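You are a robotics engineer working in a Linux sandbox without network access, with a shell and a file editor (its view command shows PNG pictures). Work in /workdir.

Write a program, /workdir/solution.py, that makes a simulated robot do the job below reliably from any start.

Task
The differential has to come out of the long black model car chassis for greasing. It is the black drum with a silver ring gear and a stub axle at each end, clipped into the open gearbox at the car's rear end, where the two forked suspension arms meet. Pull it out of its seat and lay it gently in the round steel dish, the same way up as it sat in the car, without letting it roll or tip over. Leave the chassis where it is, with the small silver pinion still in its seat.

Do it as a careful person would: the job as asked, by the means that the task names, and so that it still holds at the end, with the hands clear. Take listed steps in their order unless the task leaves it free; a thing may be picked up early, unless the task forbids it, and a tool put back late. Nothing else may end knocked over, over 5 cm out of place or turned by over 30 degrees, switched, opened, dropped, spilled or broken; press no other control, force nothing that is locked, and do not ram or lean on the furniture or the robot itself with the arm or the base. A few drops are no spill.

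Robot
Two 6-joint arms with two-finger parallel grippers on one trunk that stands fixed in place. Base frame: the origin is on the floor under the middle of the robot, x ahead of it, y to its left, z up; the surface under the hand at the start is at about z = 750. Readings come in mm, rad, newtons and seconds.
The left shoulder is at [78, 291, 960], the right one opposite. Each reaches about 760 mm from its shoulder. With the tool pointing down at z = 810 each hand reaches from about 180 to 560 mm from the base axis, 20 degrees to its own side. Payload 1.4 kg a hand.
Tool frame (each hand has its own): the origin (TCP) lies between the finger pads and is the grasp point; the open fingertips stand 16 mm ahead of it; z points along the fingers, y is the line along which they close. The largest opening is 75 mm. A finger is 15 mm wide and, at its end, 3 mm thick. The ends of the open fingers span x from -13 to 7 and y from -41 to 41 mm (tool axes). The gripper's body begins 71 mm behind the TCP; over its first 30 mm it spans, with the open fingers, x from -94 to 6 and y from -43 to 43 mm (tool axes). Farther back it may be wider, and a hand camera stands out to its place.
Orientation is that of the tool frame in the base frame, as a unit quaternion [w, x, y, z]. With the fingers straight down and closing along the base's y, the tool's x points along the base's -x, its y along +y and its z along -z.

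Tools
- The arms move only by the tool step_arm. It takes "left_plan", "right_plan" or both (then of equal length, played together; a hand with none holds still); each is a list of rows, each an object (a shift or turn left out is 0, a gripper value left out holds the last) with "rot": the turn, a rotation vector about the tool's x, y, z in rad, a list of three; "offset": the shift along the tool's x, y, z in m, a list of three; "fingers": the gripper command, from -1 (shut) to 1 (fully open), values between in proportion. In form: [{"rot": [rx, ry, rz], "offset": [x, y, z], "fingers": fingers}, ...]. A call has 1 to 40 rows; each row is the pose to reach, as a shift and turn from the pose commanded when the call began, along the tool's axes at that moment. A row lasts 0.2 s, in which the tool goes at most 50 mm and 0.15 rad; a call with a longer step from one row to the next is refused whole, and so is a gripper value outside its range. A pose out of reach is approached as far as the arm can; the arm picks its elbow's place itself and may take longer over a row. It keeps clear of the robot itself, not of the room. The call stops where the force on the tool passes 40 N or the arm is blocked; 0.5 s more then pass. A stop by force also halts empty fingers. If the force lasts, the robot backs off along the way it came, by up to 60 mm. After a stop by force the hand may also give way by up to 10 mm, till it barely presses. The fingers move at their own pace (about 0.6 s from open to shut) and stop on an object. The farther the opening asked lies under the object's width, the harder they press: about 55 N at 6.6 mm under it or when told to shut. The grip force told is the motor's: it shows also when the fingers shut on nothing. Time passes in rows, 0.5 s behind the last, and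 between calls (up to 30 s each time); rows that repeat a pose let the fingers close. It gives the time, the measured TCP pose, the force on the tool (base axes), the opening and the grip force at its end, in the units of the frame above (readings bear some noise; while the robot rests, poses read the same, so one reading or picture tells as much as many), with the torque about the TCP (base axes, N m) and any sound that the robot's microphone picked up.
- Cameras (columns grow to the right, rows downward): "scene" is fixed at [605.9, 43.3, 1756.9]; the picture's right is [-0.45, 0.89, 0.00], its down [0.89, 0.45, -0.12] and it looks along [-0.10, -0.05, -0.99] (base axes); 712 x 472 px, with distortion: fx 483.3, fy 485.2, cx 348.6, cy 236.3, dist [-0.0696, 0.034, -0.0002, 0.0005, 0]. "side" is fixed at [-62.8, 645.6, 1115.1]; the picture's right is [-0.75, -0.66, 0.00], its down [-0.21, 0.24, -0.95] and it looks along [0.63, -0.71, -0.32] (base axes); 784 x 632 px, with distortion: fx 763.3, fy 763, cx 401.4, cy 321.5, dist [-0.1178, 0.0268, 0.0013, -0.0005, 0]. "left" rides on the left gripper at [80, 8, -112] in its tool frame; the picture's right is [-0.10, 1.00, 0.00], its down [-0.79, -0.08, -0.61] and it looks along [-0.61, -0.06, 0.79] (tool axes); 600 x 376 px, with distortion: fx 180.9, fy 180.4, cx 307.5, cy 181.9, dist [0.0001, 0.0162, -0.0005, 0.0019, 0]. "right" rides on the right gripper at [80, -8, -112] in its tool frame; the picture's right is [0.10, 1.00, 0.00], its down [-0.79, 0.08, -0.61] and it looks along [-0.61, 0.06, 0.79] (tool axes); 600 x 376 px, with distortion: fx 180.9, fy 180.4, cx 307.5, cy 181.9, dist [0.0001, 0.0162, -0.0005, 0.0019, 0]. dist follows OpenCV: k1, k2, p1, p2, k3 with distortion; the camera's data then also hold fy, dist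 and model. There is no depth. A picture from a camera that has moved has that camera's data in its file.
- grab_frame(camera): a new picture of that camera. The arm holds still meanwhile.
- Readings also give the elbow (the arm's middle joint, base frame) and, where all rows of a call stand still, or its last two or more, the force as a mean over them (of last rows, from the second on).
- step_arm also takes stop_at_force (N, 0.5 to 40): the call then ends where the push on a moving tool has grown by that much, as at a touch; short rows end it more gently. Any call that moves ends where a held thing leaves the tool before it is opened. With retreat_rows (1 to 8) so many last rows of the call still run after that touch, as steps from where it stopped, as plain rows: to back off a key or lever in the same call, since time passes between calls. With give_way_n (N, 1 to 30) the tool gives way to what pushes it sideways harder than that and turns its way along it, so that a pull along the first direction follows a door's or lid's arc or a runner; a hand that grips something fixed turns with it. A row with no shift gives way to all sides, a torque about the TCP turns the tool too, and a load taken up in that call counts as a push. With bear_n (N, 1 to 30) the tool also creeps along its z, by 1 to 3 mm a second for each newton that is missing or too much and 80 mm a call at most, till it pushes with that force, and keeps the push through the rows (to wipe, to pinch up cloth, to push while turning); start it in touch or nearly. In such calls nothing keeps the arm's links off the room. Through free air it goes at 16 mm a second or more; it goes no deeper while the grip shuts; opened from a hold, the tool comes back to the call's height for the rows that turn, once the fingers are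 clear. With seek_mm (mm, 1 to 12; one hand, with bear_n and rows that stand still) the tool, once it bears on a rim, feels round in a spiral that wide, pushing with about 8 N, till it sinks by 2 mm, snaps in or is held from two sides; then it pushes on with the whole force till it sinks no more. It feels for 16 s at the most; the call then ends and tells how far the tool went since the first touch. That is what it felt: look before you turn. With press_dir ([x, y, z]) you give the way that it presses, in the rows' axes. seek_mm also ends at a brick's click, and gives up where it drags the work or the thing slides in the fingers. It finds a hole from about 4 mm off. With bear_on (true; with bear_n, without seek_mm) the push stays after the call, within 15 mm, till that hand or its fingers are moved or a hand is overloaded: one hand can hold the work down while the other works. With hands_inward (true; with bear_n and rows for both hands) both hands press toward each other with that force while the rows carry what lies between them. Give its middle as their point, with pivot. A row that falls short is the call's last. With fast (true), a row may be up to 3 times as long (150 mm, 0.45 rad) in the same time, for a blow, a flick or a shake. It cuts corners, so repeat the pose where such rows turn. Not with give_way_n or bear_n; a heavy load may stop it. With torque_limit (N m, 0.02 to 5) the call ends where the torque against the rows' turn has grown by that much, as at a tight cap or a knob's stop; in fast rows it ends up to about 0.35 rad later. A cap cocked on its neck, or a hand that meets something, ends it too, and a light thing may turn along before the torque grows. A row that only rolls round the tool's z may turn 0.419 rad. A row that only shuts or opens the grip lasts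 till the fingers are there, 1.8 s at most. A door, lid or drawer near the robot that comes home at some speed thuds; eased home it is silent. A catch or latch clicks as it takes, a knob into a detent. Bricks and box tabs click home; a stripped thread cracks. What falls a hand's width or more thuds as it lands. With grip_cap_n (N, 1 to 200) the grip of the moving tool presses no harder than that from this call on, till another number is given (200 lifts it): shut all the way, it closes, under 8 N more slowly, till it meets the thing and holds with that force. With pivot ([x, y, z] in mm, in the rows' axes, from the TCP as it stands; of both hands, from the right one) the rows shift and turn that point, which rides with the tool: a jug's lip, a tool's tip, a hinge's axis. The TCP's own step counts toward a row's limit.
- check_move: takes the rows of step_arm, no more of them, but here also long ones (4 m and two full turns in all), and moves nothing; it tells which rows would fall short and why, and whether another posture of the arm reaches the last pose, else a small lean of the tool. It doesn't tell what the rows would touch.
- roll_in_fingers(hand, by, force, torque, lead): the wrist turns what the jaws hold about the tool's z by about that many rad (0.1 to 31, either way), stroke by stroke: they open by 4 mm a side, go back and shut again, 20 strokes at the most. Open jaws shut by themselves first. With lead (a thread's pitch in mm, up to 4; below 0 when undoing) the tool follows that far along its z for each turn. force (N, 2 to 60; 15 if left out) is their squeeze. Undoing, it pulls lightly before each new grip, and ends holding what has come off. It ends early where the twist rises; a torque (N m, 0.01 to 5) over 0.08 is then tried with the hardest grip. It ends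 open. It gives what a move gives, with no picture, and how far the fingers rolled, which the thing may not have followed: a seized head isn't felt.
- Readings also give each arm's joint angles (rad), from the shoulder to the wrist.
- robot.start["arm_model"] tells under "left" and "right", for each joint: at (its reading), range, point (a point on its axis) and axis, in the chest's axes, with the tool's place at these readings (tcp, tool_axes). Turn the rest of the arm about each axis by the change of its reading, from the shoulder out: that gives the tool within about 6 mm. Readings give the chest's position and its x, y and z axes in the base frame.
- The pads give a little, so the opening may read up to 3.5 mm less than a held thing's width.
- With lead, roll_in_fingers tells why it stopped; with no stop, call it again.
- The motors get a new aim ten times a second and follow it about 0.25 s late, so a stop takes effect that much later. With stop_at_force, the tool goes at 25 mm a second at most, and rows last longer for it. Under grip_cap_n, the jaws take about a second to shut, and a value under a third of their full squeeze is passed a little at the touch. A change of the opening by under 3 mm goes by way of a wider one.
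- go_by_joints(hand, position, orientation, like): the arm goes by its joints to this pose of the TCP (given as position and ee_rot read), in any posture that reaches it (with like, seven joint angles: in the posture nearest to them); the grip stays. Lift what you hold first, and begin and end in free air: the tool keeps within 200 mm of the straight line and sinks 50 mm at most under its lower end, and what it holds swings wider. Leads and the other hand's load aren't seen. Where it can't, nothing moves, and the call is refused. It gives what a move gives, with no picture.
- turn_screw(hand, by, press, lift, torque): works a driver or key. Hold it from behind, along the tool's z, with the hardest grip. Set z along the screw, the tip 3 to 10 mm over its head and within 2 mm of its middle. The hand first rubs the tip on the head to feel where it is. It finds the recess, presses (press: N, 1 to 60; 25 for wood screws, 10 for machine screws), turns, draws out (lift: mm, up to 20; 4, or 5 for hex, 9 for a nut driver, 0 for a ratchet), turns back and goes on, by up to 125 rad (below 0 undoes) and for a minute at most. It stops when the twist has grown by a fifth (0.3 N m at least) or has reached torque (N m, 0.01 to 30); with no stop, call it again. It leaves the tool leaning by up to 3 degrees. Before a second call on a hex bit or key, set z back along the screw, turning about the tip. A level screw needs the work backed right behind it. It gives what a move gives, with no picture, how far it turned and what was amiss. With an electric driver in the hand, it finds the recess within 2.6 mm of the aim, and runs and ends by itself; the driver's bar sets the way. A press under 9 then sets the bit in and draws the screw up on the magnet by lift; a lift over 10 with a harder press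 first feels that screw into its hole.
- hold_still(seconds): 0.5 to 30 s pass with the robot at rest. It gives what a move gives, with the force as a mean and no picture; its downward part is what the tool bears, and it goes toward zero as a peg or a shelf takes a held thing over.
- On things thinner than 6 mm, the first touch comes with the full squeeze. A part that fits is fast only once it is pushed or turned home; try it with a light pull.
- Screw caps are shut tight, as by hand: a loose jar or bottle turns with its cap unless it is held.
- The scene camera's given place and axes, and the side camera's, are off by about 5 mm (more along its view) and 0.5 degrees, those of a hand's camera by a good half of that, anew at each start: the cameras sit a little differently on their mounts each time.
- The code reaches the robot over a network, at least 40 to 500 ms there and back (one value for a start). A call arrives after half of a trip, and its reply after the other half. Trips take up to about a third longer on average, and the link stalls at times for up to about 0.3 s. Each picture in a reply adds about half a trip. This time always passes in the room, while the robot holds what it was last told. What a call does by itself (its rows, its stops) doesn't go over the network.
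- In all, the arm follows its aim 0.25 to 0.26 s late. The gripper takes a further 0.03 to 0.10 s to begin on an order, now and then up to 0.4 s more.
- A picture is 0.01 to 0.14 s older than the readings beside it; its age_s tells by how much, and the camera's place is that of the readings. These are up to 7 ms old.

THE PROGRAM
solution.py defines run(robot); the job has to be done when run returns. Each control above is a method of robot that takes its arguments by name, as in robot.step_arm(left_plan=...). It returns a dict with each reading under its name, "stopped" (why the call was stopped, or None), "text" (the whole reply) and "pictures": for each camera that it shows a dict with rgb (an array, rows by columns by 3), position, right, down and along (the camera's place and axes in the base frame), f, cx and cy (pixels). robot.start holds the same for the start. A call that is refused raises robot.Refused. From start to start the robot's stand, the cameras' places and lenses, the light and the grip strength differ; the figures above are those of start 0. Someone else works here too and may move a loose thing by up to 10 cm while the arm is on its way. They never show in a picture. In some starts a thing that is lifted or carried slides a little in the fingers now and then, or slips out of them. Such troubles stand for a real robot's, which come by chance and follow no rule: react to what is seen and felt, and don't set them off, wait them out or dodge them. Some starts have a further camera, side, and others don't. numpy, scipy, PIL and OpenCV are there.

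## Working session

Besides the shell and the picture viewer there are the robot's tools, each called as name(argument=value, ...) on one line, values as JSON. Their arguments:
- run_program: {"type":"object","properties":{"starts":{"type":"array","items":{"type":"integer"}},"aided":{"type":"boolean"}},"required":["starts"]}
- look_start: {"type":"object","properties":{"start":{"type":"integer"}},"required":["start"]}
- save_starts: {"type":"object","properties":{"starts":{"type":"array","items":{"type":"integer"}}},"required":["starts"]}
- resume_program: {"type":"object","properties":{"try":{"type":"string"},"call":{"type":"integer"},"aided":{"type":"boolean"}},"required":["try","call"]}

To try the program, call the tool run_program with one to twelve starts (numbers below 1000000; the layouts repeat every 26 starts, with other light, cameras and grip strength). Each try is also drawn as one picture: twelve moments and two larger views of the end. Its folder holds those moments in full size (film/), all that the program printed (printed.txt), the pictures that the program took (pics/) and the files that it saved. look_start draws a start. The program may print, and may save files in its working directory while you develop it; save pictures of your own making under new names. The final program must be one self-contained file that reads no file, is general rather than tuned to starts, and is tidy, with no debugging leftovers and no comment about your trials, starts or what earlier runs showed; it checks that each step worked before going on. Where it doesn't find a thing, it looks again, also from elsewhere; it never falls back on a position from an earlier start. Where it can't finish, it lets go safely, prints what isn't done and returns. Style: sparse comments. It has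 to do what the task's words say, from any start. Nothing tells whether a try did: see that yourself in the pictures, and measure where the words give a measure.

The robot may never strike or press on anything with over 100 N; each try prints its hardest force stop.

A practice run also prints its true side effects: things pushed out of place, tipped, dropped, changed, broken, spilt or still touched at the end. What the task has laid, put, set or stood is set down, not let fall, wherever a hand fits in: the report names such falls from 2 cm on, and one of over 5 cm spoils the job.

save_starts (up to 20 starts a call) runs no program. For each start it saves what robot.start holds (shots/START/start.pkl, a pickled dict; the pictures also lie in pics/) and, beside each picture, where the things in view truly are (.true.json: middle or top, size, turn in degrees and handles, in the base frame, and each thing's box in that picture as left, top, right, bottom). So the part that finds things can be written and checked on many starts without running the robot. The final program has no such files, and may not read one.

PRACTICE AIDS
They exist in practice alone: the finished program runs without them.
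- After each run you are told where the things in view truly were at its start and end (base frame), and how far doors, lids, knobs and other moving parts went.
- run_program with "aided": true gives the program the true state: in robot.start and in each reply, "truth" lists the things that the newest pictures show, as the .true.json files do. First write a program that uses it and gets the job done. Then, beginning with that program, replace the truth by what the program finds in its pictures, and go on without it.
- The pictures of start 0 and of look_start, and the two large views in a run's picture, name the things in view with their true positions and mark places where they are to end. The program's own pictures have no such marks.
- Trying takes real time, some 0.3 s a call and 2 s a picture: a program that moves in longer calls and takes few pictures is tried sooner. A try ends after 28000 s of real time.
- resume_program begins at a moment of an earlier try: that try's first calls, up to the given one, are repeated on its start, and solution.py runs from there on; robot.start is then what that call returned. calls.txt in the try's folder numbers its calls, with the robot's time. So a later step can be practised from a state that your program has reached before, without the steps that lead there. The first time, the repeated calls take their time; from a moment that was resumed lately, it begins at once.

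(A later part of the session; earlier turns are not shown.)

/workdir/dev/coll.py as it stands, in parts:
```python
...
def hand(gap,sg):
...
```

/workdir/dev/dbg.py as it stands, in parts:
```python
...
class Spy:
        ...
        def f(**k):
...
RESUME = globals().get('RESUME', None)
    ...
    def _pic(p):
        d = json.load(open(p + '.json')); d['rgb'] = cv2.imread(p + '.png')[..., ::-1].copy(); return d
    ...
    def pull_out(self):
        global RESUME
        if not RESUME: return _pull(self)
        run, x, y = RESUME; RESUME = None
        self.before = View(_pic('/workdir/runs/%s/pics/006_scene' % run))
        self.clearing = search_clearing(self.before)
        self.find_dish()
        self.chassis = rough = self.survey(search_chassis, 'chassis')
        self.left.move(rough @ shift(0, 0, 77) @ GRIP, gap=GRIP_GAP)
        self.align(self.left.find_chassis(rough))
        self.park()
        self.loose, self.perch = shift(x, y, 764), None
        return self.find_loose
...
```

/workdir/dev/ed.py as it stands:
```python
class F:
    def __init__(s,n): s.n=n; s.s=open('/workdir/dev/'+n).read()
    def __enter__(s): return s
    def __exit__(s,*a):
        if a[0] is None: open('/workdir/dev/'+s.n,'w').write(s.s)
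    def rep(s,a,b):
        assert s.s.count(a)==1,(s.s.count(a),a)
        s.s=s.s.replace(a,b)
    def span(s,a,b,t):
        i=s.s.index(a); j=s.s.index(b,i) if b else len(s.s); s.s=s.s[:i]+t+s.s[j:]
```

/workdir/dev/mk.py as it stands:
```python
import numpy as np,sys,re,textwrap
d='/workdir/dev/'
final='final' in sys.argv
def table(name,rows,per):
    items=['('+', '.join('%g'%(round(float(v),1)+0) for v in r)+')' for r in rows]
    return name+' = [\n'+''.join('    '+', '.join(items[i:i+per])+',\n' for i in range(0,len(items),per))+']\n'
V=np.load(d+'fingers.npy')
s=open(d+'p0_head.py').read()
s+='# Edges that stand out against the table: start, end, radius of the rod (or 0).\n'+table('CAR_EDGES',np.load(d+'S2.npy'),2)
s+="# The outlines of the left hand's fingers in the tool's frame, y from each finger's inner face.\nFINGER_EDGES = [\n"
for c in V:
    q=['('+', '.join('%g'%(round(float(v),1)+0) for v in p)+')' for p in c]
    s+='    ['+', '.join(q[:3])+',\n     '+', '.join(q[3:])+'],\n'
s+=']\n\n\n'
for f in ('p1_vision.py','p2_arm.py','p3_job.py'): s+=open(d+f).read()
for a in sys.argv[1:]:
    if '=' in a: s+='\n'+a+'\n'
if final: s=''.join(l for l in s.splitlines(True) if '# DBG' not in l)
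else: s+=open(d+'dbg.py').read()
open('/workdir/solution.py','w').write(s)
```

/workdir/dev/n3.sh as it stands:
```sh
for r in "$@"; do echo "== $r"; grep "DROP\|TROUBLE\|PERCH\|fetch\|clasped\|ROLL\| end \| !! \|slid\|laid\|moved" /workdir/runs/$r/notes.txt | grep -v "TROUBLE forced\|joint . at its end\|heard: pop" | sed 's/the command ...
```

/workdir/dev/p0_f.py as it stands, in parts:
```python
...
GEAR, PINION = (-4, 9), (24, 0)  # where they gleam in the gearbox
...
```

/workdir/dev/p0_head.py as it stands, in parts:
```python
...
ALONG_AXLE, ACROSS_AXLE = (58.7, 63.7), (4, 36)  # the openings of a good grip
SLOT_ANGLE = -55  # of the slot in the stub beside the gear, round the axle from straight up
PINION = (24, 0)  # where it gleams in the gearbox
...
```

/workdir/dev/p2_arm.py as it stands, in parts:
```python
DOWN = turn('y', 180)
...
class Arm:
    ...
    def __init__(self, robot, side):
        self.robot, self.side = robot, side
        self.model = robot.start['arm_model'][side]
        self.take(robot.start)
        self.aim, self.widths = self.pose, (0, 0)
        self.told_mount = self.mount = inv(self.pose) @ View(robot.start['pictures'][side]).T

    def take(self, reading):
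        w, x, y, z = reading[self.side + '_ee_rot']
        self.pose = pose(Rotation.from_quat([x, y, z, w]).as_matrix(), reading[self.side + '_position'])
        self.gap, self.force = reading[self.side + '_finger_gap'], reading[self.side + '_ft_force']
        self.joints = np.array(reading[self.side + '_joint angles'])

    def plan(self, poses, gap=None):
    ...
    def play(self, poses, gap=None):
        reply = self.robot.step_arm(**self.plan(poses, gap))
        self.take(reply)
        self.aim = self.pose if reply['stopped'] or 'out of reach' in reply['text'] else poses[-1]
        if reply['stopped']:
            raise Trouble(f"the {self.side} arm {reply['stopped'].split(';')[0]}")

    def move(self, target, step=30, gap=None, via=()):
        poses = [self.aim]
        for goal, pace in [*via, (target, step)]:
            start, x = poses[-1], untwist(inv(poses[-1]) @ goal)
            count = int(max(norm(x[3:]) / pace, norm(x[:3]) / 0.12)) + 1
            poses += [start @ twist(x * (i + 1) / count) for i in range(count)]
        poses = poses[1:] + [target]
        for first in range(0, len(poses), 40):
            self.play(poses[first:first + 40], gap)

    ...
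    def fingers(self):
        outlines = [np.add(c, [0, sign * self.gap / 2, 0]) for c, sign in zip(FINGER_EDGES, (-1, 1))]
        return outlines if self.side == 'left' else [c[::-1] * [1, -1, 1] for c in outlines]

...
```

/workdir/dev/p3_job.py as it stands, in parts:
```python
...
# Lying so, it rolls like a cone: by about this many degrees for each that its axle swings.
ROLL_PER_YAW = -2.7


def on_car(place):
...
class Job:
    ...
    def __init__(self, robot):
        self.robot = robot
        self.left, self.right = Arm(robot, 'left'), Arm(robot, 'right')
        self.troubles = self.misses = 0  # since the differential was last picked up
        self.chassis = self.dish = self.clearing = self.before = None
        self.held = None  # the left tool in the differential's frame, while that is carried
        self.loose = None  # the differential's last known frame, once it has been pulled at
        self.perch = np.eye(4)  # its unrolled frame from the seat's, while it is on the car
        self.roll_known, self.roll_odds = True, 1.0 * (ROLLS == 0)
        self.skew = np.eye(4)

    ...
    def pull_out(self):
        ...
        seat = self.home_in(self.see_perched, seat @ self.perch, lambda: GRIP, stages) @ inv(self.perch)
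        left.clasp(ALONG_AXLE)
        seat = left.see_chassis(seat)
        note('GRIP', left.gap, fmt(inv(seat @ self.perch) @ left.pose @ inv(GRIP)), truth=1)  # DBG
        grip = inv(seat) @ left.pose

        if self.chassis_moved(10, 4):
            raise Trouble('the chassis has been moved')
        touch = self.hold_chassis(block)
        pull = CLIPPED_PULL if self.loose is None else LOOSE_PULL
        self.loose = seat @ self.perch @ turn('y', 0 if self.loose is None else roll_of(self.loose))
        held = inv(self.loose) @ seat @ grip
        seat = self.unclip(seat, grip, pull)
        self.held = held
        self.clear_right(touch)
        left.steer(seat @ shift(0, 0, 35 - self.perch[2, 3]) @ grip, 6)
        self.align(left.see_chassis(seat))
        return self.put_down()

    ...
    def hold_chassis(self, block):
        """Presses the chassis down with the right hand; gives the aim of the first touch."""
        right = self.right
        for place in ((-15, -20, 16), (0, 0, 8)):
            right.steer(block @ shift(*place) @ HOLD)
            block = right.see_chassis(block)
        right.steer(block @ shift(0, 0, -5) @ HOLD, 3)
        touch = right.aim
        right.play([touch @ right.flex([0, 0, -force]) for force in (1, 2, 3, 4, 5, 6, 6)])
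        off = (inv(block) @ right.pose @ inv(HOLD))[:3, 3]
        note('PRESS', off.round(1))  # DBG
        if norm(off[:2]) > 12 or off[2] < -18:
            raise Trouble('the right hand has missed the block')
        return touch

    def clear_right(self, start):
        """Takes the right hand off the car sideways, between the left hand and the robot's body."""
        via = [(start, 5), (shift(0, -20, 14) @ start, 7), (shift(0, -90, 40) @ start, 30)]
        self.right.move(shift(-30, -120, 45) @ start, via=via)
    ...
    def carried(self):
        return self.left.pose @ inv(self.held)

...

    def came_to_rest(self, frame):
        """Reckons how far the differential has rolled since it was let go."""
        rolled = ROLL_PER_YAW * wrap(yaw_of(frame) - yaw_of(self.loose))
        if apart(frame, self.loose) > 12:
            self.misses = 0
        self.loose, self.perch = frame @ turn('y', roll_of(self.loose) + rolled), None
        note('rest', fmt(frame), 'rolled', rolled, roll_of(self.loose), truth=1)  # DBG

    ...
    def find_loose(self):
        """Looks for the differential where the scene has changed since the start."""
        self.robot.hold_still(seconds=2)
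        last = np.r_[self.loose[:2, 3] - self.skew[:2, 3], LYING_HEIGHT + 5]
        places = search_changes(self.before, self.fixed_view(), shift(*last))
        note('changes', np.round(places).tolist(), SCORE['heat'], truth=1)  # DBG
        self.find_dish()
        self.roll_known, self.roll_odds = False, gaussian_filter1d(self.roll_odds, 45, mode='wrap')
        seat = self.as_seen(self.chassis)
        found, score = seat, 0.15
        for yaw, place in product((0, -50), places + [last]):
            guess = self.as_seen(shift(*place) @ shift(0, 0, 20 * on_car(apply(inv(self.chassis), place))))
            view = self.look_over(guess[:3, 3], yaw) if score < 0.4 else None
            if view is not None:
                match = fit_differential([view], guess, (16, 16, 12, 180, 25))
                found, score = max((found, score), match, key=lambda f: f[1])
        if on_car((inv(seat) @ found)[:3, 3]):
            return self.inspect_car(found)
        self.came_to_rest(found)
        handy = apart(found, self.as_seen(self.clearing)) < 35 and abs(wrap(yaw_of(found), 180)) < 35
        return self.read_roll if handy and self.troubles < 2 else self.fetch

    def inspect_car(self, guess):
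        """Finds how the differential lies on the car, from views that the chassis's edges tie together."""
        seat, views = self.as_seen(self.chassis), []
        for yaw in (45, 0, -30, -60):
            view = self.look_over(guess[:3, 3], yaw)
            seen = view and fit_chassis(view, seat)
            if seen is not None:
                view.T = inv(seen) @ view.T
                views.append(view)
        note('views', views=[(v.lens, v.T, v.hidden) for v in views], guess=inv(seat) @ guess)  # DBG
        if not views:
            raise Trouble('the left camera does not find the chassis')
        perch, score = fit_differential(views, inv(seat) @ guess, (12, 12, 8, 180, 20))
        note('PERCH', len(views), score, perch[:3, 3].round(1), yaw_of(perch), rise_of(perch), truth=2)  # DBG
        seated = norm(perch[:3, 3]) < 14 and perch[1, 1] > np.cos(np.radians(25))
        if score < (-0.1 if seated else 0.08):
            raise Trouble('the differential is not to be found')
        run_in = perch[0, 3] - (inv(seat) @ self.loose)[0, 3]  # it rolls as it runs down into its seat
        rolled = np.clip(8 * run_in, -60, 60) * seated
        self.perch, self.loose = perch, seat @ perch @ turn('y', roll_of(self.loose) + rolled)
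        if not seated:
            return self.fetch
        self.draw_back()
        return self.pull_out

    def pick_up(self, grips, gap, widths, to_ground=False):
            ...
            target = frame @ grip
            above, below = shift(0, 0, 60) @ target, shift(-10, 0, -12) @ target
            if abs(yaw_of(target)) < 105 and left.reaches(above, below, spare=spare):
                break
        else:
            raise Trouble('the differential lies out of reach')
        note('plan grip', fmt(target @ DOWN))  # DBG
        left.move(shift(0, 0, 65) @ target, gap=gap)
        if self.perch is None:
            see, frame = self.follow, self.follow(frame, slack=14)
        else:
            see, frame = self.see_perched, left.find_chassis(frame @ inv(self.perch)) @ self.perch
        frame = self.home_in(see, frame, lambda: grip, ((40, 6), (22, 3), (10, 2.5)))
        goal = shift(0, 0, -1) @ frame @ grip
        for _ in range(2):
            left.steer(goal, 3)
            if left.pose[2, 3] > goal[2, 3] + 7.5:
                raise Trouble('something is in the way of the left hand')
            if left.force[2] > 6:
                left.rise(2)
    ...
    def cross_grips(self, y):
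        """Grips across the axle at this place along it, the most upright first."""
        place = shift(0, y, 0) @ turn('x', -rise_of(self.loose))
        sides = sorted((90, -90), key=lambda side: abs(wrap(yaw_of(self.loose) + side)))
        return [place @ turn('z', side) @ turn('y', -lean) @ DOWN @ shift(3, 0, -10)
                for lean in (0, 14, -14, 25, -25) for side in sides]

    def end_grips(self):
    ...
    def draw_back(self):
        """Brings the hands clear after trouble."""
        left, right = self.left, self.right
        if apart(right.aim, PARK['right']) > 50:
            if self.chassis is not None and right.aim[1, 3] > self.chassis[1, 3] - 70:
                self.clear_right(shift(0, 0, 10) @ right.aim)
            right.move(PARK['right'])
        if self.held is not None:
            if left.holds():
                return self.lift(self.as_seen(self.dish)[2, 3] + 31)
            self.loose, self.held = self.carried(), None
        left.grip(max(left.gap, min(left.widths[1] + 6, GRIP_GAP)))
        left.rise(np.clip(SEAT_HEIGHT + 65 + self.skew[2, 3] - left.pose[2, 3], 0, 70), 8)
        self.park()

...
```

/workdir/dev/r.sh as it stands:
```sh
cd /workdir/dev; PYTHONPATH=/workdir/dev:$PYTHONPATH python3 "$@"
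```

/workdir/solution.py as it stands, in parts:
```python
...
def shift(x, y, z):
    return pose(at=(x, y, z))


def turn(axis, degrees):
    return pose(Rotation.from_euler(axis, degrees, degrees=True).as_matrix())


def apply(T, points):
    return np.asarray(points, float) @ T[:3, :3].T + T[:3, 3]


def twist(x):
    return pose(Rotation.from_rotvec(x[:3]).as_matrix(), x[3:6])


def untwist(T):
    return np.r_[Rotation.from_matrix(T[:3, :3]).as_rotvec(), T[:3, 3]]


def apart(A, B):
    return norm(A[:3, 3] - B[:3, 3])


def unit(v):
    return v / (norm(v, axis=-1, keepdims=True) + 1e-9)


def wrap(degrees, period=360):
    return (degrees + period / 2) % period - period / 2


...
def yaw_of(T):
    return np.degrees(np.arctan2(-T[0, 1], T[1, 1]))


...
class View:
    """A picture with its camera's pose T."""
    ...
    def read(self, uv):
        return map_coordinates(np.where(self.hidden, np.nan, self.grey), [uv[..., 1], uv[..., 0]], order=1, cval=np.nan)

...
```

View /tmp/sheet.png

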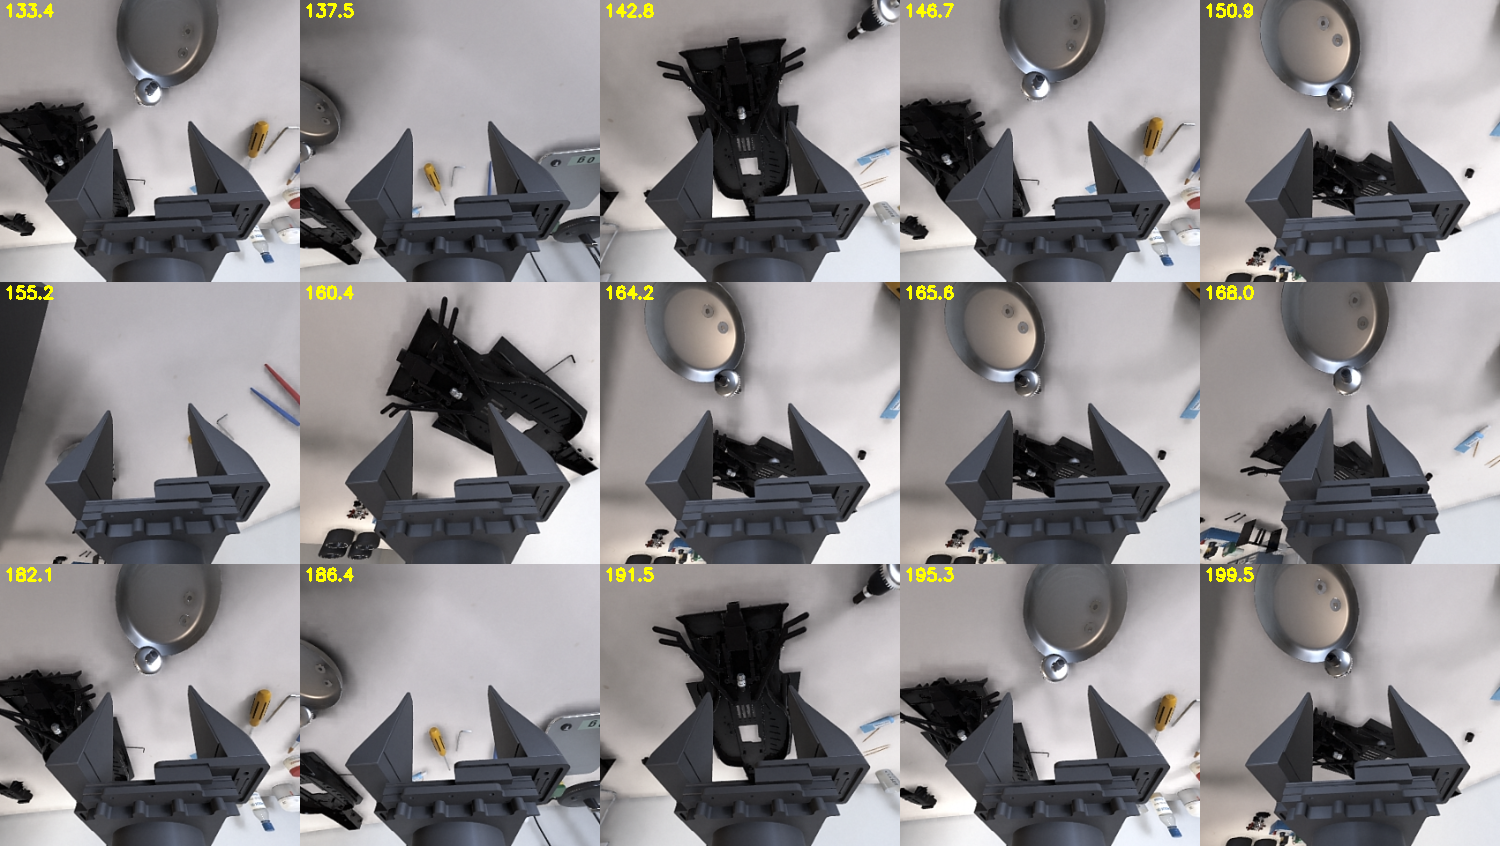

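```bash
cat > /tmp/e.py <<'E'
from ed import F
with F('p2_arm.py') as f:
    f.rep("""        self.aim, self.widths = self.pose, (0, 0)
""","""        self.aim, self.earlier, self.widths = self.pose, self.pose, (0, 0)
""")
    f.rep("""        reply = self.robot.step_arm(**self.plan(poses, gap))
        self.take(reply)
""","""        reply = self.robot.step_arm(**self.plan(poses, gap))
        self.earlier = self.pose
        self.take(reply)
""")
    f.rep("""    def move(self, target""",'''    def pose_before(self, distance):
        """The pose so far back along the last move."""
        way = untwist(inv(self.pose) @ self.earlier)
        return self.pose @ twist(way * distance / max(norm(way[3:]), distance))

    def move(self, target''')
with F('p0_head.py') as f:
    f.rep("""SLOT_ANGLE =""","""GEAR, GEAR_RADIUS = (0, 7, 0), 16.5
SLOT_ANGLE =""")
with F('p3_job.py') as f:
    f.rep("""ROLL_PER_YAW = -2.7
""","""ROLL_PER_YAW = -2.7
SLIP_LAG = 28  # how far the hand moves on before a slip stops it
""")
    f.rep("""        self.held = None  # the left""","""        self.touch = None  # the right hand's aim at its first touch, while it presses on the car
        self.held = None  # the left""")
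    f.rep("touch = self.hold_chassis(block)","self.hold_chassis(block)")
    f.rep("""        self.clear_right(touch)
""","""        self.clear_right()
""")
    f.rep('''"""Presses the chassis down with the right hand; gives the aim of the first touch."""''','''"""Presses the chassis down with the right hand."""''')
    f.rep("""        touch = right.aim
        right.play([touch @""","""        self.touch = right.aim
        right.play([self.touch @""")
    f.rep("""        return touch

    def clear_right(self, start):
        \"\"\"Takes the right hand off the car sideways, between the left hand and the robot's body.\"\"\"
""","""
    def clear_right(self):
        \"\"\"Takes the right hand off the car sideways, between the left hand and the robot's body.\"\"\"
        start, self.touch = shift(0, 0, 10) @ self.right.aim if self.touch is None else self.touch, None
""")
    f.rep("self.clear_right(shift(0, 0, 10) @ right.aim)","self.clear_right()")
    f.rep("self.loose, self.held = self.carried(), None\n","self.loose, self.held = left.pose_before(SLIP_LAG) @ inv(self.held), None\n")
    f.span("    def came_to_rest","        if apart(frame, self.loose) > 12",'''    def came_to_rest(self, frame, fallen=False):
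        """Reckons how far the differential has rolled since it left the fingers."""
        swing = wrap(yaw_of(frame) - yaw_of(self.loose))
        rolled = ROLL_PER_YAW * swing
        if fallen:  # a fall also swings it without rolling, so the path of its gear counts too
            chord = (apply(frame, GEAR) - apply(self.loose, GEAR)) @ turn('z', yaw_of(frame) - swing / 2)[:3, 0]
            rolled = 0.4 * rolled + 0.65 * np.degrees(chord / np.sinc(swing / 360) / GEAR_RADIUS)
''')
    f.rep("self.came_to_rest(found)","self.came_to_rest(found, fallen=True)")
    f.rep("product((0, -50), places + [last])","product((0, 65, -50, -95), places + [last])")
    f.rep("""        rolled = np.clip(8 * run_in, -60, 60) * seated
""","""        rolled = np.clip(8 * run_in, -60, 60) * (seated and abs(run_in) > 4)
""")
    f.rep('''at this place along it, the most upright first."""''','''at this place: the most upright first, and last those that need it seen end on."""''')
    f.rep("""        return [place @ turn('z', side) @ turn('y', -lean) @ DOWN @ shift(3, 0, -10)
                for lean in (0, 14, -14, 25, -25) for side in sides]
""","""        grips = [place @ turn('z', side) @ turn('y', -lean) @ DOWN @ shift(3, 0, -10)
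                 for lean in (0, 14, -14, 25, -25) for side in sides]
        return sorted(grips, key=lambda g: self.perch is None and abs(unit((g @ self.left.mount)[:3, 3])[1]) > 0.87)
""")
with F('dbg.py') as f:
    f.rep("""        self.before = View(_pic('/workdir/runs/%s/pics/006_scene' % run))""","""        import glob
        self.before = View(_pic(sorted(glob.glob('/workdir/runs/%s/pics/*_scene.png' % run))[1][:-4]))""")
    f.rep("run, x, y = RESUME;","run, x, y, yaw, roll = RESUME;")
    f.rep("shift(x, y, 764), None","shift(x, y, 764) @ turn('z', yaw) @ turn('y', roll), None")
E
bash /workdir/dev/r.sh /tmp/e.py; cd /workdir/dev; python3 mk.py "RESUME=('053_start137',335,175,63,-46)"; python3 -c "import ast;ast.parse(open('/workdir/solution.py').read())"; grep hold_still ../runs/053_start137/calls.txt | head -3
```

```text
59 85.8 s hold_still
86 129.2 s hold_still
120 178.0 s hold_still
```

resume_program(try="053_start137", call=86, aided=true)

```text
start 137: the program ran to its end; ended at 463 s after 246 calls; force stops 0; side effects: none; picture: runs/054_start137/film.png
truly, at the start (base frame, mm): model car chassis middle [592.0, 20.0, 766.0], turned -90.0 degrees; steel parts dish middle [280.0, 200.0, 760.0], turned -90.0 degrees; right suspension arm middle [402.0, -29.0, 779.0], turned to -0.0 degrees (shut 0.0, open 22.0); left suspension arm middle [403.0, 67.0, 777.0], turned to -0.0 degrees (shut 0.0, open 22.0); steel washer middle [298.0, 222.0, 755.0], turned -90.0 degrees; crown gear middle [406.0, 25.0, 782.0], turned to -0.0 degrees (shut 0.0, open 360.0); differential middle [406.0, 22.0, 782.0], turned -90.0 degrees; steel washer middle [277.0, 226.0, 755.0], turned -50.0 degrees; pinion shaft middle [431.0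, 21.0, 782.0], turned to -0.0 degrees (shut 0.0, open 360.0); pinion in its bearings middle [432.0, 21.0, 782.0], turned -90.0 degrees; drive shaft middle [478.0, -340.0, 753.0], turned -94.0 degrees; drive shaft middle [500.0, -340.0, 753.0], turned -84.0 degrees; wheel nut middle [415.0, -415.0, 780.0], turned -70.0 degrees; hub carrier middle [418.0, -414.0, 766.0], turned -70.0 degrees; model rear wing middle [590.0, -350.0, 781.0], turned -6.0 degrees; wheel nut middle [415.0, -460.0, 780.0], turned -120.0 degrees
truly, at the end (base frame, mm): model car chassis middle [592.0, 20.0, 766.0], turned -90.0 degrees; steel parts dish middle [285.0, 200.0, 760.0], turned -91.0 degrees; steel washer middle [282.0, 225.0, 755.0], turned -51.0 degrees; steel washer middle [303.0, 221.0, 755.0], turned -91.0 degrees; crown gear middle [289.0, 198.0, 769.0], turned to 3.7 degrees (shut 0.0, open 360.0); differential middle [287.0, 196.0, 768.0], turned -148.0 degrees; small screwdriver middle [486.0, 364.0, 758.0], turned 7.0 degrees; 3 mm silver hex key middle [462.0, 409.0, 751.0], turned -10.0 degrees; right suspension arm middle [401.0, -28.0, 779.0], turned to -0.0 degrees (shut 0.0, open 22.0); drive shaft middle [478.0, -340.0, 753.0], turned -94.0 degrees; hub carrier middle [418.0, -414.0, 766.0], turned -70.0 degrees; drive shaft middle [500.0, -340.0, 753.0], turned -84.0 degrees; pinion shaft middle [431.0, 21.0, 782.0], turned to 3.2 degrees (shut 0.0, open 360.0); pinion in its bearings middle [432.0, 21.0, 782.0], turned -90.0 degrees; white cap middle [560.0, 311.0, 758.0], turned 39.0 degrees; left suspension arm middle [402.0, 68.0, 777.0], turned to -0.0 degrees (shut 0.0, open 22.0)
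truly, parts that move: right suspension arm turns from 0 (shut) to 22 (open) degrees: -0 at the start, -0 to -0 on the way, -0 at the end; left suspension arm turns from 0 (shut) to 22 (open) degrees: -0 at the start, -0 to -0 on the way, -0 at the end; crown gear turns from 0 (shut) to 360 (open) degrees: -0 at the start, -0.9 to 7.3 on the way, 3.7 at the end; pinion shaft turns from 0 (shut) to 360 (open) degrees: -0 at the start, -0 to 3.2 on the way, 3.2 at the end; parts scale tare button slides from 0 (shut) to 2 (open) mm: -0 at the start, -0 to -0 on the way, -0 at the end
Trying again, as the left camera has lost the differential.
The differential lies in the dish.
```

```bash
cd /workdir; r=$(ls runs | tail -1); bash dev/n3.sh $r; grep "diff\|plan" runs/$r/notes.txt | head -22 | cut -c1-100
```

```text
== 054_start137
170.0 fetch 0 [9, 16, 11, 14, 7] [ 56. -27.   8.] 
176.3 TROUBLE the left camera has lost the differential TRUE [335 175 776] yaw 63 rise 45 roll -46
210.6 fetch 1 [-2, 16, 10, 14, 5] [ 55. -26.   6.] 
237.9 clasped 10.3 TRUE [335 175 776] yaw 63 rise 45 roll -46
237.9 slide [21. -8.] 0.12 5.38 TRUE [335 175 776] yaw 63 rise 45 roll -46
240.4 slid TRUE [357 165 779] yaw 63 rise 43 roll -46
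286.3 ROLL -45.73 False TRUE [396 266 764] yaw -4 rise 16 roll -36
302.1 clasped 61.2 TRUE [398 267 764] yaw -4 rise 16 roll -39
340.8 ROLL 64.88 False TRUE [408 264 764] yaw -14 rise 16 roll 53
358.2 clasped 61.6 TRUE [408 262 764] yaw -14 rise 14 roll 53
405.5 ROLL 3.65 True TRUE [420 258 764] yaw 1 rise 16 roll 0
421.9 clasped 61.6 TRUE [420 257 764] yaw 1 rise 16 roll 0
430.2 moved 7.43 
448.5 laid [9.4, -0.2, -0.2, 0.8, 3.1, 1.6] TRUE [289 197 769] yaw -58 rise 10 roll 0
462.6 end (np.float64(0.0), np.True_) TRUE [287 196 768] yaw -58 rise 16 roll 0
151.2 diff -0.05 [22.0, 25.2, 97.2, 40.2, 52.5, 12.6] rise 29 
155.3 diff -0.13 [20.6, -6.6, -36.5, 18.3, 46.5, 24.0] rise 20 
160.7 diff -0.04 [15.4, 18.9, 102.7, 40.6, 53.5, 12.0] rise 21 
165.1 diff -0.18 [32.6, 79.5, 115.8, -13.6, 17.7, -3.7] rise 69 
170.0 diff 0.54 [43.0, 25.4, 58.5, -3.4, -2.4, 10.6] rise 47 
170.0 plan grip [0.0, 0.0, -28.9, 314.7, 182.0, 806.3] 
176.3 diff 0.0 [-0.1, -0.4, -0.4, -32.7, -12.1, 40.7] rise 47 
176.3 TROUBLE the left camera has lost the differential TRUE [335 175 776] yaw 63 rise 45 roll -46
190.4 diff -0.05 [20.8, 23.8, 97.7, 47.3, 52.2, 16.5] rise 27 
194.4 diff -0.05 [19.8, 20.8, 93.3, 45.1, 51.3, 16.5] rise 25 
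198.2 diff -0.1 [0.1, 9.7, 178.5, 39.9, -50.5, 19.7] rise 6 
201.9 diff -0.11 [38.8, 21.3, 56.0, 6.8, -0.0, -7.9] rise 42 
206.5 diff -0.29 [28.2, 50.2, 114.1, -22.2, 51.1, 17.9] rise 47 
210.6 diff 0.47 [42.7, 24.9, 57.9, -4.8, -2.9, 10.3] rise 46 
210.6 plan grip [6.4, 24.4, -29.1, 346.3, 163.2, 771.1] 
216.8 diff 0.3 [-0.1, 0.6, 0.5, 1.1, 2.6, -0.8] rise 46 
219.3 diff 0.64 [0.9, -0.0, -0.0, 2.2, 4.7, 6.6] rise 47 
221.3 diff 0.61 [-0.0, 0.9, 0.8, 1.1, -0.4, 0.4] rise 47 
223.6 diff 0.45 [-1.4, 0.7, 0.6, 1.1, -4.1, -2.8] rise 46 
273.6 diff 0.85 [-4.2, -0.9, -3.8, -2.9, 0.5, 4.8] rise 12 
275.9 diff 0.79 [0.1, 0.3, 1.2, 0.1, 1.3, 4.6] rise 12 
277.9 diff 0.83 [-1.4, -0.4, -2.0, -0.0, -1.4, -2.5] rise 10 
```

```bash
cat > /tmp/e.py <<'E'
from ed import F
with F('p3_job.py') as f:
    f.rep("""        return sorted(grips, key=lambda g: self.perch is None and abs(unit((g @ self.left.mount)[:3, 3])[1]) > 0.87)
""","""        if self.perch is None:
            grips.sort(key=lambda grip: max(abs(unit((grip @ self.left.mount)[:3, 3])[1]), 0.87))
        return grips
""")
E
bash /workdir/dev/r.sh /tmp/e.py; cd /workdir/dev; python3 mk.py "DROPS=[110,150,190,215,235,255,275]"
cat > /workdir/dev/n3.sh <<'E'
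for r in "$@"; do echo "== $r"; awk '{print}' /workdir/runs/$r/notes.txt | grep "TROUBLE\|PERCH\|fetch\|ROLL\| end \|slid " | sed 's/the commanded pose is now the measured one//; s,the left arm stopped in ,,; s,(left hand): the ,,; s/held thing left the tool/slip/; s/np.float64//; s/TROUBLE /!/; s/TRUE //; s/yaw/y/; s/rise/ri/' | cut -c1-110; done
E
```

```text
(no output)
```

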